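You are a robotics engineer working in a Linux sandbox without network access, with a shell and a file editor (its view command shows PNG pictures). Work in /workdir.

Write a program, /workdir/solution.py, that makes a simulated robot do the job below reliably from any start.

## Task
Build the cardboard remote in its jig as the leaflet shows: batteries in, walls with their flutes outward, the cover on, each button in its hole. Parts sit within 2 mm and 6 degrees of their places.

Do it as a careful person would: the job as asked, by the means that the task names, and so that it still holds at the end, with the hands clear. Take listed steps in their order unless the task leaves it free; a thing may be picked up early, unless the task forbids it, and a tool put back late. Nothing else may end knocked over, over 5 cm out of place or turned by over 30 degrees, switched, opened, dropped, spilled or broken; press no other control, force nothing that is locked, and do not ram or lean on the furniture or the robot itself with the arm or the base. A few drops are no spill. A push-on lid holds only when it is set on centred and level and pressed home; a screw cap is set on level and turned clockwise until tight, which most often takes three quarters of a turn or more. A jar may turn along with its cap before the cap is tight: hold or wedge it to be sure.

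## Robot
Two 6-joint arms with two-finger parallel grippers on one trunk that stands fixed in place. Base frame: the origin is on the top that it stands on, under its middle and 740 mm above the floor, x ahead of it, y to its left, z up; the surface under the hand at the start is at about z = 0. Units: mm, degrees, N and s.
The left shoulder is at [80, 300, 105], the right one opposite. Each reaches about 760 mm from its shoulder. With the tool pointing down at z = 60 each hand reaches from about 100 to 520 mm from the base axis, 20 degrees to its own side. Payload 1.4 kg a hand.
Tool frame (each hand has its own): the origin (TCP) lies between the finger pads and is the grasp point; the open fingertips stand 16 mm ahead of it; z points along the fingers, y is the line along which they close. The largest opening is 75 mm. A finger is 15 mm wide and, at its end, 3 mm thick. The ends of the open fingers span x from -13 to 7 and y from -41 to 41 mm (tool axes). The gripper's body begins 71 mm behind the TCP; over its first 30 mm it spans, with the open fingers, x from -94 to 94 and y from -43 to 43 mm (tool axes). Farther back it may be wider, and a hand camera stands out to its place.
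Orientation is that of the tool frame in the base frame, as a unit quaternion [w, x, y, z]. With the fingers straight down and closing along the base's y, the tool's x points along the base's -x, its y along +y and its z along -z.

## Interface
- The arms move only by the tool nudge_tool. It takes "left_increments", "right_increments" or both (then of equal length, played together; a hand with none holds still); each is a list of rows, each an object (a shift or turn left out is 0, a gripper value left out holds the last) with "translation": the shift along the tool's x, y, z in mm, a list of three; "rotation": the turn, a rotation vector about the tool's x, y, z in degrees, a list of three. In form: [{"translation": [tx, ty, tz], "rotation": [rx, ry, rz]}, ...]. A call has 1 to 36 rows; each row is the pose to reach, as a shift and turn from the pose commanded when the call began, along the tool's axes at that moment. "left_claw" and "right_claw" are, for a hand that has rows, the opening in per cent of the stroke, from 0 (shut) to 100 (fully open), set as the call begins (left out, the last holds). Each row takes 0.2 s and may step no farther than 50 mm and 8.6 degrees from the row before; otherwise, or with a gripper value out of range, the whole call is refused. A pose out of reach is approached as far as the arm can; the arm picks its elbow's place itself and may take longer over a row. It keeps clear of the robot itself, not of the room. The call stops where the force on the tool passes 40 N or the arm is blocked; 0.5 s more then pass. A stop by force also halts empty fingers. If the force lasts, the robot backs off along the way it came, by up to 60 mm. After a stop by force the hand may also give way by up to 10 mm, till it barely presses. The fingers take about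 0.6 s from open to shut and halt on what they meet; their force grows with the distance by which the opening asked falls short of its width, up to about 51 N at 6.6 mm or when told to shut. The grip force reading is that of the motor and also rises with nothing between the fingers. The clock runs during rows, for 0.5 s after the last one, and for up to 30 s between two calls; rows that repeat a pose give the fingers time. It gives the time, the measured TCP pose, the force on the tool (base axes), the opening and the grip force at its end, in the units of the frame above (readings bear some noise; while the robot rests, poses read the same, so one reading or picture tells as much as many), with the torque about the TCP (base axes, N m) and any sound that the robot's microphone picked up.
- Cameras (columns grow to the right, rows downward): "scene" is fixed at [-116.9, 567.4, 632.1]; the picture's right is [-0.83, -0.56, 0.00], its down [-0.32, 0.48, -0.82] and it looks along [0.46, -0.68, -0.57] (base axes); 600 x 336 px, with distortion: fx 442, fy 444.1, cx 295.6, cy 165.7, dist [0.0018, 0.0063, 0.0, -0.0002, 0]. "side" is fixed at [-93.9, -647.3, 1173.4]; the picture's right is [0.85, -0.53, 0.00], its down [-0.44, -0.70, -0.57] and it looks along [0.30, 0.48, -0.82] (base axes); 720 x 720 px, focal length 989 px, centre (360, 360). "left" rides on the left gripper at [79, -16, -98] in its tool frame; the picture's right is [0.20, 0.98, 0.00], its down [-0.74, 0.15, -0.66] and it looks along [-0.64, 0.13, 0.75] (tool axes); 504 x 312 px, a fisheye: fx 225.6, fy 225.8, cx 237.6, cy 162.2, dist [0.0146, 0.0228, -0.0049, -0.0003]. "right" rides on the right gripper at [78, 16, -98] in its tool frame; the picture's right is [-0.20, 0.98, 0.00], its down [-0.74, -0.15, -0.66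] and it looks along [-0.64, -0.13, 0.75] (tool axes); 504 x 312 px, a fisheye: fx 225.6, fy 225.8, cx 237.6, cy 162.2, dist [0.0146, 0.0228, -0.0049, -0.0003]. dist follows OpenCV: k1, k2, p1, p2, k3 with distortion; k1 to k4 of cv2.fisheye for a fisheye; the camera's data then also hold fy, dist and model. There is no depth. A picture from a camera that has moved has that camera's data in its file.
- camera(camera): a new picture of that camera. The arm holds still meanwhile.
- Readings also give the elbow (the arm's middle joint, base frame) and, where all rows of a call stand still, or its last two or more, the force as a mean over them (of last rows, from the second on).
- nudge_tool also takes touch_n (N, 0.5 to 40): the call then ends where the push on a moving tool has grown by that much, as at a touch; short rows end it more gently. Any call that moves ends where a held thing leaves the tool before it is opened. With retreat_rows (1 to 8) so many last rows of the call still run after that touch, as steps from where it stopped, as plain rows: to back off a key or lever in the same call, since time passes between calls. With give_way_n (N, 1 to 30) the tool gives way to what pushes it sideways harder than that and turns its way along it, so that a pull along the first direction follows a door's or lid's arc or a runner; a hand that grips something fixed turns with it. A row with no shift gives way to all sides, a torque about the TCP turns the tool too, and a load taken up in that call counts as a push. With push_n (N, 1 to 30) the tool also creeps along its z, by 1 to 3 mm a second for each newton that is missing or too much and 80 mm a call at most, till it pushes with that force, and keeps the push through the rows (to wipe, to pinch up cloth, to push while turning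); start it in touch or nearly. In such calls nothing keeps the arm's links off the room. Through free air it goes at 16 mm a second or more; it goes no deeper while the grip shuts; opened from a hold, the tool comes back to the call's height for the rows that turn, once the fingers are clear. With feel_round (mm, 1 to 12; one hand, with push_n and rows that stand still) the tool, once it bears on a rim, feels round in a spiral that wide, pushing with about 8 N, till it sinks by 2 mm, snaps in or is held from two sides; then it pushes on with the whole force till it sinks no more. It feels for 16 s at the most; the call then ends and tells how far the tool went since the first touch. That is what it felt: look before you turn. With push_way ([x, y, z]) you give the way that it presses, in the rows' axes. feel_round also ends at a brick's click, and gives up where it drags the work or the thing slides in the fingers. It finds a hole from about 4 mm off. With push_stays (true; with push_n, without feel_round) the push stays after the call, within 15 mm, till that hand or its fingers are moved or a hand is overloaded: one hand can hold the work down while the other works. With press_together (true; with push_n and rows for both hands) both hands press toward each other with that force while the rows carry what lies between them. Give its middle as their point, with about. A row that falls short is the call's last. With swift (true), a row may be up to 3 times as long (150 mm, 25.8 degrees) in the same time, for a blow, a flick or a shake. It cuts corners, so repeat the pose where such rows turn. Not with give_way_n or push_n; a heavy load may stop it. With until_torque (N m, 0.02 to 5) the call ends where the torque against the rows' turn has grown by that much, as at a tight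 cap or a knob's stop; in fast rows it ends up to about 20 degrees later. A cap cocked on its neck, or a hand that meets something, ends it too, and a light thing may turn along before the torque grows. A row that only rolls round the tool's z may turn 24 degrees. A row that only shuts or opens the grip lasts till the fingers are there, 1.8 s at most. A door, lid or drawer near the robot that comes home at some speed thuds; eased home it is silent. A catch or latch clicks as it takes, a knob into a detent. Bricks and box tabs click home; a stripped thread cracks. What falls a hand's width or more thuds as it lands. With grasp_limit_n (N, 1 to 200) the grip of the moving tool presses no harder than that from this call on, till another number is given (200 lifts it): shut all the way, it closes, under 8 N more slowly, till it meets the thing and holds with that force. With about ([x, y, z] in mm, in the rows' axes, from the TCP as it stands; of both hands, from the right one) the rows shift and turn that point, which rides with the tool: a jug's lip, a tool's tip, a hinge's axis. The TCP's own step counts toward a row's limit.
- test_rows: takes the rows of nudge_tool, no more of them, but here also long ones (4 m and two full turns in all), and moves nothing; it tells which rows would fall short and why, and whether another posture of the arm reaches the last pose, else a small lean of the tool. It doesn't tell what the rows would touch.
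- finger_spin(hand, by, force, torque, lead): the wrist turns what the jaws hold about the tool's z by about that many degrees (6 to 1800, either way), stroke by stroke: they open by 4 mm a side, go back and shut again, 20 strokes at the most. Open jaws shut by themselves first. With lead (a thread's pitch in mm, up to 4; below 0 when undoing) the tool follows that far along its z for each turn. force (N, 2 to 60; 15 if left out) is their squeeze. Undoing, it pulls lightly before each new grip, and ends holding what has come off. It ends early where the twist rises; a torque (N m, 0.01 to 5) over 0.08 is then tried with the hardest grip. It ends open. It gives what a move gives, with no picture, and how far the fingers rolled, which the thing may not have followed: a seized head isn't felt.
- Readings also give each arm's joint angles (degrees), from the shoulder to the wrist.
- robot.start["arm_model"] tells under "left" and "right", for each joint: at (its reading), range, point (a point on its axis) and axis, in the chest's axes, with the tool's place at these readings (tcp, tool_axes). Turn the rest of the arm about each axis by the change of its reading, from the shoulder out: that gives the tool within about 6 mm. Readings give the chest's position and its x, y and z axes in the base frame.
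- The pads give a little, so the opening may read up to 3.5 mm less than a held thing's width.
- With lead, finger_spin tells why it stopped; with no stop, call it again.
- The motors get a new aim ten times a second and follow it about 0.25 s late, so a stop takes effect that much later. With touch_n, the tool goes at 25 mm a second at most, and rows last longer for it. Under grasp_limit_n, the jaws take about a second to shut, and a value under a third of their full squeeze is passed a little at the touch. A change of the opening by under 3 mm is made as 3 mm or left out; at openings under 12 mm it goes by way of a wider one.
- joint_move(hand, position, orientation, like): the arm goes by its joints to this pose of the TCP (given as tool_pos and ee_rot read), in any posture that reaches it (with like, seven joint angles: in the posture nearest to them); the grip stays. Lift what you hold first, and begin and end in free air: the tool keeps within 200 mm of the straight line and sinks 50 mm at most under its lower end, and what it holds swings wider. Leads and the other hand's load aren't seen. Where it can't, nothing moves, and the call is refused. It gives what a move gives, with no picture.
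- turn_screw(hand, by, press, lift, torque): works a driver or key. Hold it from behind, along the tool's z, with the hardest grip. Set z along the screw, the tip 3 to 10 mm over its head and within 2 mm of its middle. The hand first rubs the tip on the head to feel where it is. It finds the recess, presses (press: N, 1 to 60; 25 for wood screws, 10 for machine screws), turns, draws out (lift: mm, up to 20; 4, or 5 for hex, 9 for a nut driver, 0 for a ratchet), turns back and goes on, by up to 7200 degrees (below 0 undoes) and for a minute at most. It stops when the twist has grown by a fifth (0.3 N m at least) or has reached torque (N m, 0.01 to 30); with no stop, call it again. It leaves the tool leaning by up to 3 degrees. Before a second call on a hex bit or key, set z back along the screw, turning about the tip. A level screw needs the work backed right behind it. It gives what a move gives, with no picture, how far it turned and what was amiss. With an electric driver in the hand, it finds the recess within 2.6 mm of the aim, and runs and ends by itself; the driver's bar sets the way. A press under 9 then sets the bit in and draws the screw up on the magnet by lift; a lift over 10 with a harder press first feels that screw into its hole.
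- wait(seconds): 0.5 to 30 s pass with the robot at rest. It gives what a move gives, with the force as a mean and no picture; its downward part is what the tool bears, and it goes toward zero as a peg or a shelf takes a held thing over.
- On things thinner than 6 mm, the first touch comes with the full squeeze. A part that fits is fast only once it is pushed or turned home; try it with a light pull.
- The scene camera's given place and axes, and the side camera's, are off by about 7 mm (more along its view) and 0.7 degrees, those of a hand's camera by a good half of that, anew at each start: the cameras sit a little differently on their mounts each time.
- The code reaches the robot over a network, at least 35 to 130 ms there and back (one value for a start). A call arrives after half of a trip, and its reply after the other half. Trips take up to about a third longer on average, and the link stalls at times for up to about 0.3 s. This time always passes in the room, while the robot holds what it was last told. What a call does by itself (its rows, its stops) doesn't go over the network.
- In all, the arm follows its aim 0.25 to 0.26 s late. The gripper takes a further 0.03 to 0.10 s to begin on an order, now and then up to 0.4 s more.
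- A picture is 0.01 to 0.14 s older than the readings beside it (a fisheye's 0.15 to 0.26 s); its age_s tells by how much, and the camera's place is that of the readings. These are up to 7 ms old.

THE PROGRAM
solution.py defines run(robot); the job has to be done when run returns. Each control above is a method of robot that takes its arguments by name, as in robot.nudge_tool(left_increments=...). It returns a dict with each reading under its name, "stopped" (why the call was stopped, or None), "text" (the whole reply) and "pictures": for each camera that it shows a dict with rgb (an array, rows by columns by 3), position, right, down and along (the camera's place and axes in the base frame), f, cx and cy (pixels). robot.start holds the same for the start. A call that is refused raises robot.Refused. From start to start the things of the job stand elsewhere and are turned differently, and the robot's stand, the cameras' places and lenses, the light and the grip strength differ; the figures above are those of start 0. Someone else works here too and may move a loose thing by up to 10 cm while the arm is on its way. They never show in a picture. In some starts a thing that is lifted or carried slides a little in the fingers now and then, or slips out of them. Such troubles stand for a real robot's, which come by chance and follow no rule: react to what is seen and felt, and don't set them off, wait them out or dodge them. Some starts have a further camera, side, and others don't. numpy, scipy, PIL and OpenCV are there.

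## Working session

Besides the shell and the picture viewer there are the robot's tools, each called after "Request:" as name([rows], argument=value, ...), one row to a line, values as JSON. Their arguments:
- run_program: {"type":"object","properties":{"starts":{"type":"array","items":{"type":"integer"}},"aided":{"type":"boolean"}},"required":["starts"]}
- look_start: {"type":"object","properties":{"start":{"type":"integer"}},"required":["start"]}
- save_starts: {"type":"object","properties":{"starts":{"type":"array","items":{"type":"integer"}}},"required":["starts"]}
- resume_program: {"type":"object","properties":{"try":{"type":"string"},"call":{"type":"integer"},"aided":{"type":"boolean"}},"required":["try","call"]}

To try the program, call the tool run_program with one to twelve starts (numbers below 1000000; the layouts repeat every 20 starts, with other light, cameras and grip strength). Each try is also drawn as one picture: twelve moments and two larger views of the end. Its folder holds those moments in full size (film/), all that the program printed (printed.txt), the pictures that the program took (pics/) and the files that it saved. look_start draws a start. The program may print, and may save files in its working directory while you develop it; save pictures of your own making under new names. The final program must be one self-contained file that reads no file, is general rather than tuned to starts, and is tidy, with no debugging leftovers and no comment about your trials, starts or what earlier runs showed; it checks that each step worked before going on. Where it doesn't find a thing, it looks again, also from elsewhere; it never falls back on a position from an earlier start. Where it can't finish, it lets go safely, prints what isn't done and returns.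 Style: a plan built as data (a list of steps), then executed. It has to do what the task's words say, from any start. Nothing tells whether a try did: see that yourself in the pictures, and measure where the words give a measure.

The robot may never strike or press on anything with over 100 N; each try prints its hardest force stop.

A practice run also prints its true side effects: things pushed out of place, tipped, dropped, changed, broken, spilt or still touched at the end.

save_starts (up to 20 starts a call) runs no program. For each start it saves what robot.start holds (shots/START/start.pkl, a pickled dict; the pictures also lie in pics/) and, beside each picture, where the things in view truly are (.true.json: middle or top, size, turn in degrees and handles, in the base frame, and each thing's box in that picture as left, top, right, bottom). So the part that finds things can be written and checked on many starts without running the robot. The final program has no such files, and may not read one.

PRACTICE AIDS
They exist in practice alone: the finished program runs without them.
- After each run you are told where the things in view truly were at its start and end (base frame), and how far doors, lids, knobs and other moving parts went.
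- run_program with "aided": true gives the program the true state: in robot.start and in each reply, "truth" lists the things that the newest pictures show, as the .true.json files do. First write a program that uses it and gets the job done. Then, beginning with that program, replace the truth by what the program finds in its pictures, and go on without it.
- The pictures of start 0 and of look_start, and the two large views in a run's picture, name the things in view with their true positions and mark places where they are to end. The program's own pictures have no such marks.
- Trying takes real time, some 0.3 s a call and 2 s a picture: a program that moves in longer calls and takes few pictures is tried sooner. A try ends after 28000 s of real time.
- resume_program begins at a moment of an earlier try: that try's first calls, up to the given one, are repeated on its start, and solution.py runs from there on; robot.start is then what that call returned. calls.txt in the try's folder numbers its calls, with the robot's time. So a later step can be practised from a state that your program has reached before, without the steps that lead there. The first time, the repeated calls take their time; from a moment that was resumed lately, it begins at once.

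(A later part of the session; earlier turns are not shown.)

```bash
cd /workdir && cat src/40_arm.py
```

```text
# ---------------------------------------------------------------- the arms

JOINTS = [0, 1, 3, 4, 5, 6]
# Swinging the joints' aims to and fro by this much frees them from their friction while the tool hardly moves.
SHAKE = np.array([0.6, 1.2, -1.1, 0.9, 0.8, 0.8])
BACKLASH = np.array([0.15, 0.04, 0.04, 0.06, 0.12, 0.15])
LOCAL_ERROR = 0.12
TRAVEL_Z = 90.0
SWAY = 3.5  # a picture that is farther than this from the readings may have been taken while the arm still swayed
FOLDED = 122.0  # the elbow's angle beyond which the hand can meet its own arm


class Arm:
    """One arm: its kinematics, its commands, and a running estimate of how far its readings are off."""

    def __init__(self, robot, hand):
        self.robot, self.hand = robot, hand
        self.side = 1 if hand == "left" else -1
        model = robot.start["arm_model"][hand]
        chest = np.array(robot.start["chest position"], float)
        self.rest = np.array(model["at"], float)[JOINTS]
        self.limits = np.array(model["range"], float)[JOINTS]
        self.pivots = np.array(model["point"], float)[JOINTS] + chest
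        self.axes = unit(np.array(model["axis"], float)[JOINTS])
        self.rest_tool = pose(np.array(model["tcp"]) + chest, turn_of(np.array(model["tool_axes"]).T))
        self.mount = MOUNTS[hand]
        self.base = np.eye(4)
        # The joints' fixed offsets, their offsets near this posture, the links' sag, and the base's shift and yaw.
        self.errors = np.zeros(19)
        self.doubt = np.diag(np.r_[[1.5] * 6, [LOCAL_ERROR] * 6, [0.5] * 3, 15, 15, 1, 3] ** 2)
        self.seen_at = self.rest
        self.aim = self.sent = None
        self.droop = np.zeros(6)  # how far from their aims the joints come to rest in free air
        self.shaken = False
        self.note(robot.start)

    # -- kinematics, in the robot's base frame

    def forward(self, angles):
        """The tool's pose at these joint angles, and its change (shift, turn) per degree of each joint."""
        frame, axes, pivots = np.eye(4), [], []
        for axis, pivot, angle in zip(self.axes, self.pivots, angles - self.rest):
            axes.append(frame[:3, :3] @ axis)
            pivots.append(carry(frame, pivot))
            joint = pose(turn=axis * angle)
            joint[:3, 3] = pivot - joint[:3, :3] @ pivot
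            frame = frame @ joint
        tool, axes = frame @ self.rest_tool, np.array(axes)
        return tool, np.vstack([np.radians(np.cross(axes, tool[:3, 3] - np.array(pivots))).T, axes.T])

    def solve(self, goal, angles):
        """The joint angles near the given ones that put the tool at the goal, or None."""
        for _ in range(25):
            tool, slope = self.forward(angles)
            error = gap(goal, tool)
            if np.abs(error).max() < 2e-3:
                return angles
            step = np.linalg.solve(slope.T @ slope + 1e-4 * np.eye(6), slope.T @ error)
            angles = angles + step * min(1.0, 25 / np.abs(step).max())
        return None

    # -- true poses, in the kit's frame

    def offset_terms(self, angles):
        """How the first fifteen error terms add to each joint's angle."""
        upper, fore, hand = np.sin(np.radians(np.cumsum(angles[1:4])))
        sag = np.zeros((6, 3))
        sag[1:4] = np.diag([upper + 0.6 * fore + 0.2 * hand - 1, fore + 0.3 * hand - 1, hand])
        return np.hstack([np.eye(6), np.eye(6), sag])

    def true_base(self):
        return moved(self.base, self.errors[15:18], (0, 0, self.errors[18]))

    def tool_at(self, angles):
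        return self.true_base() @ self.forward(angles + self.offset_terms(angles) @ self.errors[:15])[0]

    def angles_for(self, goal, near=None, margin=2.0):
        """The readings at which the tool truly is at the goal, or None if that is out of reach."""
        local = inverse(self.true_base()) @ goal
        if near is None:
            near = self.rest.copy()
            bearing = heading(local[:3, 3] - 45 * local[:3, 0] - 165 * local[:3, 2] - self.pivots[0])
            near[0] = bearing * self.axes[0, 2]
            near[5] = wrapped(heading(-local[:3, 0]) - bearing) * np.sign(self.axes[5, 2])
        angles = self.solve(local, near)
        if angles is None:
            return None
        angles = angles - self.offset_terms(angles - self.errors[:6]) @ self.errors[:15]
        inside = (angles > self.limits[:, 0] + margin) & (angles < self.limits[:, 1] - margin)
        return angles if inside.all() and angles[2] > 18 + 4 * margin else None

    def learn(self, tool, loaded=False, squares=2):
        """Takes in a pose of the tool that the grid gave, and returns it shifted by the likeliest whole squares.

        It returns None for a pose that is too unlikely. A loaded arm bends, and teaches nothing.
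        """
        keep = np.ones(19)
        keep[6:12] = np.exp(-np.linalg.norm(self.angles - self.seen_at) / 80)
        self.errors *= keep
        self.doubt = self.doubt * np.outer(keep, keep) + np.diag((1 - keep ** 2) * LOCAL_ERROR ** 2)
        self.seen_at = self.angles
        expected, base = self.tool_at(self.angles), self.true_base()
        by_joint = np.kron(np.eye(2), base[:3, :3]) @ self.forward(self.angles)[1]
        by_yaw = np.r_[np.radians(np.cross((0, 0, 1), expected[:3, 3] - base[:3, 3])), 0, 0, 1]
        slope = np.c_[by_joint @ self.offset_terms(self.angles), np.eye(6)[:, :3], by_yaw]
        play = by_joint * BACKLASH * (0.4 if self.shaken else 1.0)
        spread = slope @ self.doubt @ slope.T + play @ play.T + np.diag([0.08] * 3 + [0.05] * 3) ** 2
        shifts = GRID * np.array([(x, y, 0, 0, 0, 0) for x, y in itertools.product(range(-squares, squares + 1), repeat=2)])
        news = gap(tool, expected) + shifts
        surprise = (news @ np.linalg.inv(spread + np.diag([1.5] * 3 + [0.5] * 3) ** 2) * news).sum(1)
        best = surprise.argmin()
        if surprise[best] > 30:
            return None
        if not loaded:
            gain = self.doubt @ slope.T @ np.linalg.inv(spread)
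            self.errors += gain @ news[best]
            self.doubt -= gain @ slope @ self.doubt
        return moved(tool, shifts[best, :3])

    # -- sensing

    def note(self, reply):
        w, x, y, z = reply[self.hand + "_ee_rot"]
        self.reading = pose(reply[self.hand + "_tool_pos"], Rotation.from_quat([x, y, z, w]).as_rotvec(degrees=True))
        coarse = np.array(reply[self.hand + "_joint angles"], float)[JOINTS]
        fine = self.solve(self.reading, coarse)
        self.angles = coarse if fine is None else fine
        self.width = float(reply[self.hand + "_gripper_width"])
        self.tool = self.tool_at(self.angles)

    def picture(self):
        return self.robot.camera(camera=self.hand)["pictures"][self.hand]

    def view_of(self, picture):
        view = View(picture, self.tool @ self.mount)
        view.clear = clear_of_hand(view, self.tool, self.width)
        view.width = self.width
        return view

    def look(self, loaded=False, wide=False):
        """A new view; it also tells where the tool truly is. In a wide one the mat's outline is used too."""
        view = self.view_of(self.picture())
        place_by_grid(view)
        off = gap(view.frame @ inverse(self.mount), self.tool)
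        if np.linalg.norm([*wrapped(off[:2], GRID), off[2]]) > SWAY:
            self.note(self.robot.wait(seconds=1.2))
            view = self.view_of(self.picture())
            place_by_grid(view)
        squares = 0 if wide and view.on_grid and place_on_mat(view) else 2
        tool = self.learn(view.frame @ inverse(self.mount), loaded, squares) if view.on_grid else None
        view.on_grid = tool is not None
        view.tool = self.tool = tool if view.on_grid else self.tool
        view.frame = view.tool @ self.mount
        return view

    def find_itself(self):
        """Finds how the camera sits on the hand, and where the robot stands beside the mat."""
        self.take_aim()
        shots = [(self.picture(), self.width)]
        for x, y, yaw in ((240, 260, 30), (270, 200, 50), (220, 300, 0), (300, 120, 70)):
            self.travel(tool_pose((x, self.side * y, 130), -self.side * yaw), 75)
            shots.append((self.picture(), self.width))
            self.set_fingers(45)
            shots.append((self.picture(), self.width))
            self.mount, share = find_mount(self.hand, shots)
            view = self.view_of(shots[-1][0])
            view.frame = moved(view.frame, (-340, -40, 0))
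            place_by_grid(view)
            say('mount', gap(self.mount, MOUNTS[self.hand]), share, view.on_grid)  # dev
            if share > 0.4 and view.on_grid and place_on_mat(view):
                tool = view.frame @ inverse(self.mount)
                self.base = pose(gap(tool, self.tool)[:3] * (1, 1, 0))
                self.learn(tool, squares=0)
                self.tool = self.tool_at(self.angles)
                return
        raise Trouble(f"the {self.hand} camera does not find the mat")

    # -- moving

    def take_aim(self):
        """Sets the commanded pose, from which all rows count, to a known one: the present reading."""
        angles = np.clip(self.angles, self.limits[:, 0] + 2, self.limits[:, 1] - 2)
        tool = self.forward(angles)[0]
        x, y, z, w = Rotation.from_matrix(tool[:3, :3]).as_quat()
        self.aim = self.sent = angles
        try:
            self.note(self.robot.joint_move(hand=self.hand, position=tool[:3, 3].tolist(), orientation=[w, x, y, z],
                                            like=np.insert(angles, 2, 0.0).tolist()))
        except self.robot.Refused:
            self.aim = self.sent = self.angles

    def rows(self, orders):
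        """These joint angles as the rows of a call."""
        back = inverse(self.forward(self.sent)[0])
        steps = [back @ self.forward(angles)[0] for angles in orders]
        return {self.hand + "_increments": [{"translation": step[:3, 3].tolist(), "rotation": turn_of(step).tolist()}
                                            for step in steps]}

    def is_near_body(self, angles):
        return angles[2] > FOLDED or np.linalg.norm(self.forward(angles)[0][:2, 3]) < 210

    def meets_body(self, path):
        """Whether the arm would meet the robot's body on its way through these joint angles."""
        if not any(map(self.is_near_body, path)):
            return False
        orders = path[::-1 - len(path) // 36][::-1]
        return "body" in self.robot.test_rows(**self.rows(orders))["text"]

    def is_cramped(self, angles):
        """Whether this posture is too near the robot's body to work in."""
        unfolded = np.r_[angles[0], self.rest[1:]]
        return self.meets_body([*np.linspace(self.aim, np.r_[self.aim[0], self.rest[1:]], 4),
                                *np.linspace(unfolded, angles + (0, -1, 3, 0, 0, 0), 8)])

    def play(self, path, opening=None, **options):
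        """Goes through these joint angles, one a row."""
        if opening is not None:
            options[self.hand + "_claw"] = float(np.clip(opening / 0.75, 0, 100))
        for first in range(0, len(path), 36):
            orders = np.clip(path[first:first + 36] - self.droop, self.limits[:, 0] + 0.3, self.limits[:, 1] - 0.3)
            reply = self.robot.nudge_tool(**self.rows(orders), **options)
            self.note(reply)
            self.aim, self.sent, options = path[first + len(orders) - 1], orders[-1], {}
            if reply["stopped"] or "out of reach" in reply["text"]:
                self.take_aim()
                raise Trouble(f"the {self.hand} arm was stopped: {reply['stopped'] or 'out of reach'}")

    def through(self, goals, start=None):
        """The joint angles for these poses, one after the other."""
        path = [self.aim if start is None else start]
        for goal in goals:
            path.append(self.angles_for(goal, path[-1], margin=0.5))
            if path[-1] is None:
                raise Trouble(f"the {self.hand} arm does not reach that far")
        return path[1:]

    def line(self, goal, stride, start=None):
        """Joint angles along the straight way to the goal, a stride apart."""
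        origin = self.tool_at(self.aim if start is None else start)
        way = gap(goal, origin)
        count = int(max(np.linalg.norm(way[:3]) / stride, np.linalg.norm(way[3:]) / min(7.5, 1.5 * stride))) + 1
        return self.through([moved(origin, share * way[:3], share * way[3:])
                             for share in np.arange(1, count + 1) / count], start)

    def hoisted(self, angles, height):
        """These angles, with the shoulder alone turned to bring the tool to that height."""
        angles = angles.copy()
        for _ in range(2):
            angles[1] += (height - self.tool_at(angles)[2, 3]) / self.forward(angles)[1][2, 1]
        return angles

    def paced(self, way, stride):
        """Rows along a way given in joint angles: a stride apart, and closer at both ends."""
        tools = [self.forward(angles)[0] for angles in way]
        steps = np.array([gap(after, before) for before, after in zip(tools[:-1], tools[1:])])
        rows = np.r_[0, np.maximum(np.linalg.norm(steps[:, :3], axis=1) / stride,
                                   np.linalg.norm(steps[:, 3:], axis=1) / 7.5).cumsum()]
        count = int(rows[-1]) + 3
        speeds = np.minimum(np.minimum(np.arange(1, count + 1), np.arange(count, 0, -1)), 3)
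        marks = rows[-1] * speeds.cumsum() / speeds.sum()
        return list(np.stack([np.interp(marks, rows, joint) for joint in np.transpose(way)], 1))

    def swing(self, goal, stride):
        """Joint angles on a way up to the travelling height, over, and down to the goal."""
        last = self.angles_for(goal, margin=0.5)
        heights = np.linspace(max(self.tool_at(self.aim)[2, 3], TRAVEL_Z), max(goal[2, 3], TRAVEL_Z), 25)
        for fold in (180, FOLDED, FOLDED - 20) if last is not None else ():
            over = np.minimum(np.linspace(self.aim, last, 25), (180, 180, fold, 180, 180, 180))
            path = self.paced([self.aim, self.hoisted(self.aim, heights[0]), *map(self.hoisted, over, heights),
                               self.hoisted(last, heights[-1]), last], stride)
            if not self.meets_body(path):
                return path
        raise Trouble(f"the {self.hand} arm cannot get there")

    def shaking(self, path, fade, strength=1.3):
        """The path with a shake laid over it that dies away over so many further rows."""
        sizes = np.r_[np.full(len(path), strength), np.linspace(strength, 0.5, fade), 0.0, 0.0]
        path = list(path) + [path[-1]] * (fade + 2)
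        return [angles + SHAKE * size * (-1) ** row for row, (angles, size) in enumerate(zip(path, sizes))]

    def travel(self, goal, opening=None):
        self.play(self.swing(goal, 30), opening)
        self.shaken = False
        if np.abs(self.angles - self.aim).max() > 4:
            self.take_aim()

    def arrive(self, goal, stride=30.0, opening=None):
        """Travels to a goal in free air and comes to rest exactly there."""
        path = self.swing(raised(goal, 8), stride)
        self.play(path + self.shaking(self.line(goal, 3, path[-1]), 10), opening)
        self.shaken = True
        if np.abs(self.angles - self.aim).max() > 3:
            self.take_aim()
            raise Trouble(f"the {self.hand} arm did not get to where it was sent")
        self.droop = np.clip(self.droop + 0.25 * np.clip(self.angles - self.aim, -0.3, 0.3), -0.5, 0.5)

    def rise(self, height):
        """Goes up without any shake."""
        self.play(list(np.linspace(self.aim, self.hoisted(self.aim, self.tool_at(self.aim)[2, 3] + height), 8)[1:]))
        self.shaken = False

    def creep(self, goal, stride=1.0, fade=8):
        """Goes slowly and exactly to the goal, shaking all the way."""
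        self.play(self.shaking(self.line(goal, stride), fade))
        self.shaken = True

    def set_fingers(self, opening, force=None):
        options = {} if force is None else {"grasp_limit_n": force}
        self.play([self.aim] * (2 if force is None else 5), opening, **options)
```

```bash
cd /workdir && ls; ls 020_start227 2>/dev/null | head; find . -maxdepth 2 -name '020_*' | head; cat tmp/res.py; cat tmp/hist.py; grep -n "sheets" src/20_view.py
```

```text
build.sh
exp
pics
runs
shots
solution.py
src
src_v1
start0
tmp
./runs/020_start227
./runs/020_start223
./runs/020_start234
./runs/020_start228
./runs/020_start233
import sys,glob,pickle,re,numpy as np
# res.py RUNPREFIX : verdict per start from the aided truth + events
SE={'long wall':[(24.3,0,19.7,90),(-24.3,0,19.7,-90)],'short wall':[(0,-100.3,19.7,0),(0,100.3,19.7,180)],'battery':[(10.3,69.5,19.7,None),(-10.3,69.5,19.7,None)],'keypad cover':[(0,0,30.4,-90)],'arrow button':[(0,-51,31,0)],'round button':[(-11,-80.2,31,None),(11,-80.2,31,None)],'square button':[(x,y,31,0) for x in(-11,11) for y in(1,-20)],'bar button':[(-11,29,31,90),(11,29,31,90)]}
JJ={}
for j,ks in {(289,-55):[14],(339,-55):[3],(339,-5):[5,9,10,12,13,15],(339,145):[7],(389,-55):[0,11,17],(389,45):[2,6,8],(389,95):[1,4,16,18],(389,145):[19]}.items():
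    for k in ks: JJ[k]=np.array([*j,0.])
if __name__=='__main__':
  for R in sorted(glob.glob(f'/workdir/runs/{sys.argv[1]}*')):
    J=JJ[int(R.split('start')[1])%20]; S=open(R+'/say.txt').read().split('\n'); L=pickle.load(open(R+'/log.pkl','rb'))
    Ts=[r['truth'] for n,k,r in L if r.get('truth') and n=='camera'][-8:]; bad=[]; worst=0
    for n,seats in SE.items():
        for s in seats:
            c=[(np.linalg.norm(np.array(t['centre'])-J-s[:3]),t) for T in Ts[::-1] for t in T if t['name']==n]; c=[x for x in c if x[0]<9]
            if not c: bad+=[n+'?']*(n!='battery'); continue
            d,t=c[0]; per=90 if n[:2] in('ar','sq') else 180 if n[:3]=='bar' else 360; worst=max(worst,d)
            if d>2 or (n!='battery' and t['tilt']>5) or (s[3] is not None and abs((t['yaw']-s[3]+per/2)%per-per/2)>5): bad.append(f"{n} {np.array(t['centre'])-J} y{t['yaw']} t{t['tilt']}")
    print(R.split('/')[-1],S[-2][:32],'lowers',sum(' lower ' in l for l in S),'pushed',sum('pushed' in l for l in S),*(('worst',round(worst,1),'BAD' if bad else 'OK',bad[:5]) if Ts else ()))
    for l in [l for l in S if re.search('TROUBLE|MEND|REPLY|no transfer|Error| find |relay|SLID',l) and 'REPLY test_rows' not in l][:int(sys.argv[2]) if len(sys.argv)>2 else 8]: print('     ',re.sub(' +',' ',l)[:170])
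import pickle,sys,numpy as np,glob
run=glob.glob('/workdir/runs/'+sys.argv[1])[0]
L=pickle.load(open(run+'/log.pkl','rb')); J=None; last={}
for i,(n,k,r) in enumerate(L):
    T=r.get('truth') or []
    if J is None:
        c=[t for t in T if 'cover' in t['name']]
        if not c: continue
        J=np.r_[np.array(c[0]['centre'][:2])-(65,-235),0]
    for t in T:
        p=np.array(t['centre'])-J
        if any(w in t['name'] for w in sys.argv[2:]) and abs(p[0])<40 and abs(p[1])<115 and p[2]<(34 if 'cover' in t['name'] else 24):
            key=(t['name'],tuple(np.round(p[:2]/25))); val=(tuple(p),t['tilt'])
            if key not in last or abs(last[key][1]-val[1])>1 or np.abs(np.array(last[key][0])-p).max()>1: print(i+1,t['name'],p,t['yaw'],t['tilt'],t['foot_top_z']); last[key]=val
112:        sheets, by_place = np.zeros_like(ways), np.zeros_like(ways)
113:        sheets[rows, axis], sheets[:, 2] = height, lines - start
115:        to_pixels = focal / np.linalg.norm(sheets, axis=1)
116:        error = (sheets * ways).sum(1) * to_pixels
117:        slope = np.hstack([by_place, np.radians(np.cross(ways, sheets))]) * to_pixels[:, None]
```

```bash
cd /workdir && python tmp/hist.py 020_start227 'long wall' cover | head -60; grep -n '====' runs/020_start227/say.txt | cut -c1-170; sed -n 80,140p src/20_view.py
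```

```text
116 long wall [25.  0. 22.] 90.0 0 [11.0, 34.0]
118 long wall [25.  0. 20.] 90.0 0 [9.0, 31.0]
133 long wall [-24.   0.  22.] -90.0 0 [11.0, 34.0]
135 long wall [-24.  -1.  20.] -90.0 0 [9.0, 31.0]
176 long wall [24.  0. 20.] 90.0 2 [8.0, 31.0]
178 long wall [25.  0. 20.] 90.0 0 [9.0, 31.0]
179 long wall [24.  0. 20.] 90.0 4 [8.0, 32.0]
181 long wall [25.  0. 20.] 90.0 0 [9.0, 31.0]
182 long wall [-24.   0.  20.] -90.0 3 [9.0, 31.0]
184 long wall [-24.   0.  20.] -90.0 0 [9.0, 31.0]
210 keypad cover [ 1.  0. 30.] -90.0 0 [26.0, 35.0]
218 keypad cover [-1.  0. 30.] -90.0 0 [26.0, 35.0]
324 keypad cover [ 1.  0. 30.] -90.0 0 [26.0, 35.0]
328 long wall [-27.   0.  20.] -90.0 23 [9.0, 31.0]
328 keypad cover [-7.  0. 31.] -90.0 1 [26.0, 36.0]
514 long wall [-27.   0.  20.] -90.0 25 [9.0, 31.0]
583 long wall [-27.   0.  20.] -90.0 23 [9.0, 31.0]
585 long wall [26.  1. 20.] 90.0 9 [9.0, 31.0]
585 keypad cover [-5. -1. 31.] -89.0 1 [26.0, 36.0]
629 long wall [27.  1. 20.] 90.0 20 [9.0, 31.0]
629 long wall [-27.   0.  20.] -90.0 21 [9.0, 31.0]
629 keypad cover [-3. -1. 30.] -89.0 1 [25.0, 35.0]
665 long wall [27.  1. 20.] 90.0 22 [9.0, 31.0]
707 long wall [-26.   0.  20.] -90.0 14 [9.0, 31.0]
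707 keypad cover [-1. -1. 31.] -89.0 1 [26.0, 36.0]
749 long wall [-26.   0.  20.] -90.0 19 [9.0, 31.0]
751 long wall [27.  1. 20.] 90.0 25 [9.0, 31.0]
751 long wall [-25.   0.  20.] -90.0 5 [9.0, 31.0]
751 keypad cover [ 1. -1. 30.] -90.0 0 [26.0, 35.0]
763 long wall [-25.   0.  20.] -90.0 0 [9.0, 31.0]
777 keypad cover [-1.  0. 30.] -90.0 0 [26.0, 35.0]
887 long wall [25.  1. 20.] 90.0 8 [9.0, 31.0]
887 long wall [-26.   0.  20.] -90.0 15 [9.0, 31.0]
887 keypad cover [-4. -1. 31.] -90.0 1 [26.0, 36.0]
910 long wall [24.  1. 20.] 90.0 3 [9.0, 31.0]
910 long wall [-27.   0.  20.] -90.0 21 [9.0, 31.0]
910 keypad cover [-6. -1. 31.] -90.0 0 [26.0, 36.0]
27:[60 v17 t76] ==== far battery left 13 from [-113.   170.3   16.2] yaw -90 tilt 0 to [10.2 69.5 19.7] yaw -90 tilt 0 lean 0 yaw -90
38:[81 v23 t146] ==== near battery left 13 from [-65.  170.3  16.3] yaw -90 tilt 0 to [-10.4  69.5  19.7] yaw -90 tilt 0 lean 0 yaw -90
52:[106 v32 t196] ==== far long wall left 10 from [ 59.8 235.   23.9] yaw 90 tilt 1 to [24.2  0.1 22.7] yaw 90 tilt 0 lean 0 yaw -90
58:[123 v38 t236] ==== near long wall left 9 from [ -4.6 235.   24.1] yaw -90 tilt 0 to [-24.4   0.   22.7] yaw -90 tilt 0 lean 0 yaw -90
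67:[145 v46 t284] ==== short wall by the pad left 5 from [-85.  250.2  24. ] yaw 1 tilt 0 to [  -0.  -100.3   22.7] yaw 0 tilt 0 lean 0 yaw 1
75:[166 v53 t332] ==== short wall by the batteries left 6 from [-84.8 309.8  23.8] yaw 180 tilt 0 to [ -0.1 100.3  22.7] yaw -180 tilt 0 lean 0 yaw 0
88:[199 v66 t402] ==== cover right 79 from [  64.9 -235.3   22.6] yaw -0 tilt 0 to [-0.1  0.  32.9] yaw 0 tilt 0 lean 20 yaw 90
106:[242 v84 t485] ==== relay right 111 from [ -91.  -152.    17.9] yaw 58 tilt 0 to [ -91.  -152.    24.9] yaw -36 tilt 78 lean -35 yaw 148
117:[268 v91 t540] ==== relay left 110 from [-68.9 -87.   18. ] yaw 0 tilt 0 to [-68.9 -87.   17. ] yaw -83 tilt 78 lean 45 yaw -90
129:[295 v99 t600] ==== relay left 118 from [ -10.8 -246.1   18. ] yaw -0 tilt 0 to [ -10.8 -246.1   17. ] yaw 81 tilt 78 lean -35 yaw -180
139:[318 v106 t654] ==== relay left 107 from [-72.   32.1  18. ] yaw 99 tilt 0 to [-72.   32.1  17.3] yaw 129 tilt 72 lean -30 yaw -81
153:[345 v115 t713] ==== relay right 108 from [ -15.  -321.9   18. ] yaw 1 tilt 0 to [ -15.  -321.9   17.3] yaw -22 tilt 72 lean 45 yaw 1
165:[372 v123 t769] ==== relay right 108 from [ -41.9 -131.1   18. ] yaw -7 tilt 0 to [ -41.9 -131.1   16.4] yaw -129 tilt 78 lean 45 yaw 83
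175:[392 v129 t812] ==== relay right 105 from [ -47.9 -184.    18. ] yaw 42 tilt 0 to [ -47.9 -184.    16.4] yaw -23 tilt 78 lean 45 yaw 42
192:[419 v138 t861] ==== relay left 107 from [-92.9  74.9  18. ] yaw 104 tilt 0 to [-92.9  74.9  22.8] yaw 72 tilt 78 lean 45 yaw -76
203:[443 v145 t912] ==== relay right 113 from [ 117.1 -266.9   18. ] yaw 116 tilt 0 to [ 117.1 -266.9   15.9] yaw -143 tilt 78 lean 45 yaw 26
217:[470 v154 t979] ==== relay right 107 from [ -91.7 -154.3   22.8] yaw -36 tilt 88 to [-100.  -220.    20.9] yaw -90 tilt 12 lean 43 yaw 54
231:[500 v162 t1036] ==== arrow button left 15 from [ -96.1 -218.7   17.9] yaw 1 tilt 0 to [  0.3 -51.   31. ] yaw 0 tilt 0 lean 0 yaw -29
263:[555 v181 t1171] ==== arrow button left 16 from [ -95.5 -217.9   18. ] yaw 91 tilt 0 to [  0.3 -51.   31. ] yaw 90 tilt 0 lean 0 yaw -59
285:[588 v192 t1252] ==== relay right 105 from [-70.7 -87.9  15.2] yaw -84 tilt 84 to [-100.  -220.    18.7] yaw 30 tilt 6 lean 44 yaw 6
295:[614 v199 t1311] ==== white round button left 10 from [-100.8 -217.8   18. ] yaw -0 tilt 0 to [-14.9 -80.2  31. ] yaw 0 tilt 0 lean 0 yaw -60
306:[631 v205 t1357] ==== relay left 118 from [  -6.4 -245.    15.1] yaw 171 tilt 87 to [ -20.  -240.    19.3] yaw 90 tilt 12 lean 42 yaw -99
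315:[653 v213 t1414] ==== red round button right 16 from [ -23.6 -240.8   18. ] yaw 0 tilt 0 to [  9.4 -80.   31. ] yaw -89 tilt 0 lean 0 yaw 30
326:[669 v218 t1453] ==== relay left 110 from [-72.9  33.9  14.6] yaw -140 tilt 87 to [ -80.  -100.    19.5] yaw -90 tilt 18 lean 42 yaw -51
339:[695 v227 t1511] ==== blue button left 8 from [ -73.6 -100.6   18. ] yaw 89 tilt 0 to [-12.3   0.9  31. ] yaw 91 tilt 0 lean 0 yaw -1
350:[711 v232 t1549] ==== relay right 115 from [  -8.8 -324.4   14.8] yaw 66 tilt 87 to [-100.  -240.    19.5] yaw 180 tilt 18 lean -27 yaw -24
361:[738 v239 t1604] ==== yellow button left 15 from [ -97.8 -243.7   18. ] yaw 90 tilt 0 to [10.8  1.3 31. ] yaw 91 tilt 0 lean 0 yaw 0
370:[753 v244 t1647] ==== green button left 8 from [ -42. -131.   18.] yaw -8 tilt 0 to [-10.8 -20.1  31. ] yaw 1 tilt 0 lean 0 yaw -8
379:[767 v249 t1682] ==== orange button left 9 from [ -48.1 -183.9   18. ] yaw 33 tilt 0 to [ 11.  -19.9  31. ] yaw 90 tilt 0 lean 0 yaw -57
390:[783 v254 t1718] ==== relay left 103 from [-93.6  71.3  21.2] yaw -104 tilt 88 to [-120.   -80.    20.5] yaw -90 tilt 12 lean -33 yaw -106
399:[804 v261 t1766] ==== near bar button left 8 from [-117.6  -78.    18. ] yaw 90 tilt 0 to [-11.2  29.   31.1] yaw 90 tilt 0 lean 0 yaw -90
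410:[820 v266 t1803] ==== relay right 112 from [ 117.3 -267.    14.2] yaw -142 tilt 85 to [ -60.  -220.    18.6] yaw 180 tilt 6 lean -35 yaw 127
423:[846 v275 t1864] ==== far bar button left 17 from [ -59.4 -222.6   18. ] yaw 1 tilt 0 to [10.9 29.1 31. ] yaw -90 tilt 0 lean 0 yaw 1
470:[905 v300 t1991] ==== cover left 24 from [-4.1 -0.6 33. ] yaw 0 tilt 1 to [-0.1  0.  32.9] yaw 0 tilt 0 lean 0 yaw -90
    return rays[steep], planes[steep], np.minimum(-curve[found][steep] / 0.04, 1.0)


def square_to_grid(planes, weights, frame):
    """The camera's pose turned so that the seen lines run along x and y."""
    for scale in (0.12, 0.08, 0.06, 0.05, 0.04, 0.04):
        normals = planes @ frame[:3, :3].T
        ways = np.eye(3)[(np.abs(normals[:, 1]) < np.abs(normals[:, 0])).astype(int)]
        error = (normals * ways).sum(1)
        slope = np.cross(normals, ways)
        weighted = slope.T * weights / (1 + (error / scale) ** 2) ** 2
        frame = moved(frame, turn=-np.degrees(np.linalg.solve(weighted @ slope + np.eye(3), weighted @ error)))
    return frame


def lock_to_grid(rays, planes, weights, frame, focal):
    """The nearest camera pose that lays the points on the grid, and how many of them lie on it."""
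    rows = np.arange(len(rays))
    normals = planes @ frame[:3, :3].T
    axis = (np.abs(normals[:, 0]) < np.abs(normals[:, 1])).astype(int)
    weights = weights * (np.abs(normals[rows, 1 - axis]) < 0.2)
    ways = rays @ frame[:3, :3].T
    heights = frame[2, 3] - MAT_Z + np.arange(-20.0, 21.0)
    waves = weights * ways[:, 2] ** 8 * np.exp(-2j * np.pi / GRID * heights[:, None] * ways[rows, axis] / ways[:, 2])
    sums = np.stack([waves[:, axis == a].sum(1) for a in (0, 1)], 1)
    best = np.abs(sums).sum(1).argmax()
    shift = wrapped(GRID / 2 - np.angle(sums[best]) / (2 * np.pi) * GRID - frame[:2, 3], GRID)
    frame = moved(frame, (*shift, heights[best] + MAT_Z - frame[2, 3]))
    for scale, power in zip((3, 3, 2.5, 2, 2, 1.5, 1.2, 1, 0.7, 0.5, 0.5, 0.5), (12, 10, 8, 6, 4, 3, 2, 1, 0, 0, 0, 0)):
        ways = rays @ frame[:3, :3].T
        start, height = frame[axis, 3], frame[2, 3] - MAT_Z
        lines = (np.floor((start - height * ways[rows, axis] / ways[:, 2]) / GRID) + 0.5) * GRID
        sheets, by_place = np.zeros_like(ways), np.zeros_like(ways)
        sheets[rows, axis], sheets[:, 2] = height, lines - start
        by_place[rows, axis], by_place[:, 2] = -ways[:, 2], ways[rows, axis]
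        to_pixels = focal / np.linalg.norm(sheets, axis=1)
        error = (sheets * ways).sum(1) * to_pixels
        slope = np.hstack([by_place, np.radians(np.cross(ways, sheets))]) * to_pixels[:, None]
        weighted = slope.T * weights * np.abs(ways[:, 2]) ** power / (1 + (error / scale) ** 2) ** 2
        step = -np.linalg.solve(weighted @ slope + 1e-3 * np.eye(6), weighted @ error)
        frame = moved(frame, step[:3], step[3:])
    on_line = (np.abs(error) < 0.7) & (weights > 0)
    return frame, min(on_line[axis == 0].sum(), on_line[axis == 1].sum()), on_line.sum() / max((weights > 0).sum(), 1)


def place_by_grid(view, yaws=(0,)):
    """Corrects the view's pose by the mat's grid, up to whole squares, if enough of it shows."""
    rays, planes, weights = grid_points(view)
    if len(rays) < 200:
        return
    starts = [square_to_grid(planes, weights, moved(view.frame, turn=(0, 0, yaw))) for yaw in yaws]
    best = 0.62
    for start in starts + [view.frame]:
        frame, count, share = lock_to_grid(rays, planes, weights, start, view.focal[0])
        if count > 80 and share > best:
            view.frame, view.on_grid, best = frame, True, share
        if best > 0.85:
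            break


def place_on_mat(view):
```

```bash
cd /workdir && cat exp/e7.py exp/e6.py exp/main.py exp/devlog.py; python tmp/res.py 020 3
```

```text
# fault injection; the mode goes by where the jig stands
MODES={(339,-5):'drop',(339,-55):'drop',(289,-55):'drop',(389,95):'slide',(389,-55):'slide',(389,45):'lying',(339,145):'lying',(389,145):'lying'}
_plan_run=_run
def _run(robot):
    c=[t['centre'] for t in robot.start['truth'] if 'cover' in t['name']][0]
    mode=MODES[min(MODES,key=lambda j:np.hypot(j[0]+65-c[0],j[1]-235-c[1]))]; say('MODE',mode); done=set()
    rng=np.random.default_rng(int(robot.start['left_tool_pos'][0]*10))
    _bring,_pick,_place=Job.bring,Job.pick,Job.place
    def bring(self,transfer,height):
        _,thing,arm,_,_,goal=transfer
        if thing not in done:
            done.add(thing); h=rng.choice([9,12,16,22]); say('INJECT drop',h)
            arm.play(arm.shaking(arm.line(raised(thing.frame@inverse(thing.held),h),2.5),0)); arm.set_fingers(arm.width+3.3)
            raise Trouble('injected')
        _bring(self,transfer,height)
    def pick(self,transfer):
        thing,arm=transfer.thing,transfer.arm
        if thing in done: return _pick(self,transfer)
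        done.add(thing); s={'wall':rng.uniform(3.5,6.3),'battery':3.,'cover':rng.uniform(4,6)}.get(thing.shape.kind,4.); say('INJECT slide',s)
        _pick(self,transfer._replace(take=raised(transfer.take,s)))
        thing.held=inverse(arm.tool)@raised(arm.tool@thing.held,s); thing.frame=raised(thing.frame,s)
    def lay(job):
        for seat in BUTTONS:
            t=next(t for t in job.bench.things if t.shape is seat.shape and t not in done); done.add(t)
            if t.frame is None: continue
            P=Planner(job.arms,job.bench)
            for k in range(30):
                turn=pose(turn=(0,0,rng.uniform(0,360)))@pose(turn=(90,0,0) if seat.shape is not BAR or seat is BUTTONS[-1] else (0,90,0))
                p=t.frame[:2,3]
                if not well_on_mat(p,12): break
                tr=P.best([t],[moved(turn@pose(turn=(0,0,a)),(*p,MAT_Z+t.shape.depth(turn))) for a in range(0,360,180 if t.shape is BAR else 90)],18,.5)
                if tr:
                    try: job.move(tr)
                    except Trouble as e: say('TROUBLE lay',e); job.release(tr.arm,tr.width+7)
                    job.find(t,t.frame[:3,3] if t.frame is not None else tr.goal[:3,3]); break
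        say('INJECT laid')
    if mode=='drop': Job.bring=bring
    if mode=='slide': Job.pick=pick
    if mode=='lying': PLAN.insert([s[0] for s in PLAN].index('check the cover')+1,('lay',lay,()))
    global print
    print=lambda *a: say('PRINT',*a)
    _plan_run(robot)

def assembled(robot):
    job=Job(robot,[s.shape for s in BATTERIES+WALLS+[LID]+BUTTONS])
    for arm in job.arms: arm.take_aim()
    for arm in job.arms: job.use(arm); arm.find_itself(); job.views_from(SURVEY[1:3],arm)
    b=job.bench.first(BASE); b.frame=pose((0,0,BASE_Z)); b.seated=True
    for s in BATTERIES+WALLS+[LID]+BUTTONS:
        t=next(t for t in job.bench.things if t.shape is s.shape and not t.seated); t.frame=job.seat_pose(s); t.seated=True; job.filled[s]=t
    return job
def _run(robot):
    job=assembled(robot); cover=job.filled[LID]; goal=job.seat_pose(LID); mode=[0]
    def rel(self,arm,opening):
        def at(): return gap(job.bench.refit(cover,[arm.look(loaded=True)],goal,(3,3,.1,.1,.1,1))[0],goal)[[0,1,5]]
        a=at()
        if mode[0]==2: arm.set_fingers(0,2); arm.set_fingers(arm.width+3.3)
        if mode[0]==1: arm.set_fingers(arm.width+3.3)
        arm.set_fingers(opening); b=at(); arm.rise(22); c=at(); say('REL',mode[0],a,b-a,c-b); mode[1:]=[c]
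    Job.release=rel
    for k in range(18):
        mode[0]=k%3; job.mend(LID); c=mode[1]; cover.frame=moved(goal,(c[0],c[1],0),(0,0,c[2]))
    job.check([LID]+WALLS+BUTTONS)

def brief(F): return None if F is None else f'{F[:3,3].round(1)} yaw {heading(F[:3,0]):.0f} tilt {tilt_of(F):.0f}'
_run=run
def run(robot):
    robot=Spy(robot)
    try: _run(robot)
    except Exception: say(traceback.format_exc()); print(traceback.format_exc()[-600:])
    say('END cpu',time.process_time()); dump()
# ---- dev logging (not part of the final program)
import pickle, time, traceback
np.set_printoptions(precision=2, suppress=True, linewidth=200)
LOG=[]; VIEWS=[]; TEXT=[]
def say(*a):
    TEXT.append(f'[{len(LOG)} v{len(VIEWS)-1} t{CLOCK[0]:.0f}] '+' '.join(str(x) for x in a))
CLOCK=[0]
class Spy:
    def __init__(s,r): s.r=r; s.start=r.start; s.Refused=r.Refused; s.truth=r.start.get('truth')
    def __getattr__(s,n):
        def f(**k):
            r=getattr(s.r,n)(**k); CLOCK[0]=r.get('t',CLOCK[0])
            LOG.append((n,{a:(len(b) if 'incr' in a else b) for a,b in k.items()},{a:b for a,b in r.items() if a not in('pictures','text')}))
            if r.get('truth'): s.truth=r['truth']
            extra=[f'{a}: {r[a]}' for a in r if a not in s.start and a not in('taken','truth') and 'joints allow' not in a and 'mean' not in a]
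            if extra or r['stopped']: say('REPLY',n,r['stopped'],extra)
            return r
        return f
_look=Arm.look
def _spy_look(self,*a,**k):
    before=self.tool; v=_look(self,*a,**k)
    VIEWS.append(dict(hand=self.hand,rgb=v.rgb.astype(np.uint8),frame=v.frame,tool=v.tool,width=v.width,on_grid=v.on_grid,call=len(LOG),before=before,angles=self.angles,aim=self.aim,shaken=self.shaken,loaded=bool((a and a[0]) or k.get("loaded"))))
    return v
Arm.look=_spy_look
def dump():
    for v in VIEWS: v['png']=cv2.imencode('.png',v.pop('rgb'))[1]
    pickle.dump(LOG,open('log.pkl','wb')); open('say.txt','w').write('\n'.join(TEXT)+'\n')
    for i in range(0,len(VIEWS),40): pickle.dump(VIEWS[i:i+40],open(f'views{i//40:02d}.pkl','wb'))
020_start223 [765 v263 t1555] END cpu 98.9085 lowers 28 pushed 0 worst 0.9 OK []
      [63 v20 t109] TROUBLE injected
      [73 v23 t125] find battery 0 [-113.8 171.6 16.2] yaw -91 tilt 0 [('square', [-69.0, -101.0, 18.0], 0, 0.51), ('square', [-43.0, -313.0, 18.0], 0, 0.66), ('battery', [-114
      [81 v26 t143] TROUBLE injected
020_start227 [982 v335 t2140] END cpu 140.826 lowers 44 pushed 0 worst 7.1 BAD ['long wall [-27.   0.  20.] y-90.0 t21', 'keypad cover [-6. -1. 31.] y-90.0 t1', 'arrow button [ -6. -52.  31.] y-90.0 t0', 'round button [-17. -81.  31.] y0.0 t0', 'round button [  5. -81.  31.] y-112.0 t0']
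      [242 v84 t485] ==== relay right 111 from [ -91. -152. 17.9] yaw 58 tilt 0 to [ -91. -152. 24.9] yaw -36 tilt 78 lean -35 yaw 148
      [266 v91 t540] find arrow 0 [ -91.7 -154.3 22.8] yaw -36 tilt 88 [('wall', [41.0, -191.0, 26.0], 90, 0.06), ('wall', [-47.0, -112.0, 24.0], 0, 0.03), ('arrow', [-92.0, -1
      [268 v91 t540] ==== relay left 110 from [-68.9 -87. 18. ] yaw 0 tilt 0 to [-68.9 -87. 17. ] yaw -83 tilt 78 lean 45 yaw -90
020_start228 [975 v302 t2053] END cpu 110.487 lowers 28 pushed 0 worst 1.4 OK []
      [230 v83 t467] ==== relay right 107 from [ -14.9 -278.1 18. ] yaw 0 tilt 0 to [ -14.9 -278.1 17. ] yaw -40 tilt 78 lean -35 yaw 90
      [252 v90 t519] find round 0 [ -15.9 -280.4 15. ] yaw -42 tilt 85 [('square', [-32.0, -192.0, 18.0], 0, 0.6), ('square', [-38.0, -130.0, 18.0], 0, 0.7), ('round', [-16.0, 
      [252 v90 t519] ==== relay right 123 from [-92. 54.1 18. ] yaw 0 tilt 0 to [-92. 54.1 17.8] yaw -41 tilt 72 lean -35 yaw -180
020_start233 [712 v255 t1460] END cpu 95.2038 lowers 30 pushed 0 worst 1.4 OK []
      [64 v20 t108] TROUBLE injected
      [73 v23 t122] find battery 0 [-113.4 170.3 16.3] yaw -90 tilt 0 [('square', [-67.0, -10.0, 18.0], 0, 0.53), ('square', [124.0, -298.0, 18.0], 0, 0.67), ('battery', [-113.
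      [81 v26 t140] TROUBLE injected
020_start234 [923 v289 t1703] END cpu 104.998 lowers 31 pushed 0 worst 1.3 OK []
      [77 v20 t110] TROUBLE injected
      [92 v23 t127] find battery 0 [-112.1 170.7 16.5] yaw -90 tilt 0 [('square', [-63.0, 81.0, 18.0], 0, 0.61), ('square', [149.0, -262.0, 6.0], 88, 0.64), ('battery', [-112.0
      [101 v26 t145] TROUBLE injected
```

```bash
cd /workdir && sed -n 139,153p runs/020_start227/say.txt | cut -c1-200; python - <<'E'
import pickle,numpy as np
L=pickle.load(open('runs/020_start227/log.pkl','rb'))
J=np.array([339,145,0])
for i in range(316,345):
    n,k,r=L[i]
    c=[np.array(t['centre'])-J for t in r.get('truth') or [] if 'cover' in t['name']]
    print(i+1,n,k,(np.array(r['left_tool_pos'])-J).round() if 'left_tool_pos' in r else '',np.round(r.get('left_joint angles',0)),r.get('left_gripper_width'),c)
E
```

```text
[318 v106 t654] ==== relay left 107 from [-72.   32.1  18. ] yaw 99 tilt 0 to [-72.   32.1  17.3] yaw 129 tilt 72 lean -30 yaw -81
[321 v107 t666] follow [ 0.18 -0.2   0.   -0.   -0.01  1.8 ] 0.74 True
[323 v108 t671] follow [-0.01  0.07  0.   -0.   -0.01  1.22] 0.74 True
[323 v108 t671] at [-0.16 -0.14  1.78 -0.04 -0.08 -1.19]
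[325 v109 t674] follow [-0.    0.03  0.   -0.   -0.01 -0.07] 0.74 True
[325 v109 t674] at [ 0.46 -0.88  1.51 -0.19 -0.14  0.09]
[327 v110 t678] follow [-0.05  0.01  0.   -0.   -0.01 -0.77] 0.74 True
[327 v110 t678] at [ 0.27 -0.39  1.32 -0.21 -0.38  1.02]
[329 v111 t681] shut 12.6 13.000000000000002 [ 0.99  0.35  2.11  0.15 -0.65  0.93]
[329 v111 t681] inhand0 [ 0.36 -0.   -0.   -0.01 -0.    0.03] 0.61
[331 v111 t684] REPLY test_rows None ['every row is in reach: ']
[338 v112 t700] REPLY test_rows None ['every row is in reach: ']
[344 v115 t713] find square 0 [-72.9  33.9  14.6] yaw -140 tilt 87 [('round', [-71.0, -88.0, 15.0], 84, 0.6), ('round', [-6.0, -245.0, 15.0], 87, 0.81), ('square', [-73.0, 34.0, 15.0], 87, 0.69)]
[345 v115 t713] REPLY test_rows None ['every row is in reach: ']
[345 v115 t713] ==== relay right 108 from [ -15.  -321.9   18. ] yaw 1 tilt 0 to [ -15.  -321.9   17.3] yaw -22 tilt 72 lean 45 yaw 1
317 test_rows {'left_increments': 12}  0 None [array([ 0.,  0., 30.])]
318 test_rows {'left_increments': 12}  0 None [array([ 0.,  0., 30.])]
319 nudge_tool {'right_increments': 11} [-96. 195. 108.] [ -9. -11.   0. 118.  71.  91.  -9.] 0.0 [array([ 0.,  0., 30.])]
320 nudge_tool {'left_increments': 29, 'left_claw': 44.0} [-75.  18.  56.] [ 50.  25.   0. 102.  78. 106. -28.] 33.0 [array([ 0.,  0., 30.])]
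321 camera {'camera': 'left'}  0 None [array([ 0.,  0., 30.])]
322 nudge_tool {'left_increments': 20} [-75.  20.  35.] [ 49.  27.   0. 104.  74. 106. -27.] 33.0 [array([ 0.,  0., 31.])]
323 camera {'camera': 'left'}  0 None [array([ 0.,  0., 30.])]
324 nudge_tool {'left_increments': 13} [-74.  19.  35.] [ 49.  27.   0. 103.  74. 106. -26.] 33.0 [array([ 1.,  0., 30.])]
325 camera {'camera': 'left'}  0 None [array([ 1.,  0., 30.])]
326 nudge_tool {'left_increments': 13} [-75.  20.  34.] [ 49.  27.   0. 103.  74. 106. -26.] 33.0 [array([ 1.,  1., 30.])]
327 camera {'camera': 'left'}  0 None [array([ 1.,  1., 30.])]
328 nudge_tool {'left_increments': 5, 'grasp_limit_n': 12, 'left_claw': 0.0} [-74.  20.  35.] [ 49.  27.   0. 103.  74. 106. -26.] 12.6 [array([-7.,  0., 31.])]
329 camera {'camera': 'left'}  0 None [array([-7.,  0., 31.])]
330 nudge_tool {'left_increments': 8} [-75.  20.  43.] [ 49.  26.   0. 102.  75. 106. -26.] 12.6 [array([-7.,  0., 31.])]
331 test_rows {'left_increments': 17}  0 None [array([-7.,  0., 31.])]
332 nudge_tool {'left_increments': 32} [-82.  41.  44.] [ 20. -38.   0. 156.  22.  71. -24.] 12.6 [array([-7.,  0., 31.])]
333 camera {'camera': 'left'}  0 None [array([-7.,  0., 31.])]
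334 nudge_tool {'left_increments': 20} [-82.  41.  35.] [ 21. -37.   0. 158.  19.  71. -23.] 12.6 [array([-7.,  0., 31.])]
335 nudge_tool {'left_increments': 2, 'left_claw': 21.2} [-82.  41.  35.] [ 21. -37.   0. 158.  19.  71. -23.] 15.5 [array([-7.,  0., 31.])]
336 nudge_tool {'left_increments': 2, 'left_claw': 29.333333333333332} [-82.  41.  35.] [ 21. -37.   0. 158.  19.  71. -23.] 21.4 [array([-7.,  0., 31.])]
337 nudge_tool {'left_increments': 7} [-76.  38.  57.] [ 21. -43.   0. 157.  19.  71. -23.] 21.4 [array([-7.,  0., 31.])]
338 test_rows {'left_increments': 12}  0 None [array([-7.,  0., 31.])]
339 nudge_tool {'left_increments': 12, 'left_claw': 0.0} [-78. -36.  72.] [ 46.   9.   0. 107.  62.  91. -13.] 0.0 [array([-7.,  0., 31.])]
340 camera {'camera': 'left'}  0 None [array([-7.,  0., 31.])]
341 nudge_tool {'left_increments': 20, 'left_claw': 0.0} [-23.  51.  76.] [ 14.   1.   0. 114.  61.  91.  74.] 0.0 [array([-7.,  0., 31.])]
342 camera {'camera': 'left'}  0 None [array([-7.,  0., 31.])]
343 nudge_tool {'left_increments': 20, 'left_claw': 0.0} [-2. 18. 74.] [ 31.  14.   0. 100.  63.  91. -28.] 0.0 [array([-7.,  0., 31.])]
344 camera {'camera': 'left'}  0 None [array([-7.,  0., 31.])]
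345 test_rows {'right_increments': 12}  0 None [array([-7.,  0., 31.])]
```

```bash
cd /workdir && grep -n "FINGER_" src/20_view.py | head; cat tmp/sv.py; python tmp/sv.py 020_start227 2 1.6 108 110 111 112
```

```text
168:FINGER_OUTLINE = np.array([
173:FINGER_SECTIONS = np.array([(16, -10, 0, 2.6), (5, -16, 0, 4.7), (-14, -33, 1, 8.5), (-30, -47, 2, 15.5),
175:FINGER_FRONT = 6.0
182:        corners = (FINGER_OUTLINE + (0, width / 2, 0)) * (1, side, 1)
249:    rings = [[(x, y + width / 2, z) for x in (back, FINGER_FRONT) for y in (pad, outer)]
250:             for z, back, pad, outer in FINGER_SECTIONS]
from dv import *
# sv.py run cols scale idx...
C=views(sys.argv[1]); I=[int(i) for i in sys.argv[4:]]
show([cv2.convertScaleAbs(C[i].rgb[...,::-1],alpha=1.2) for i in I],int(sys.argv[2]),float(sys.argv[3]),labels=I)
```

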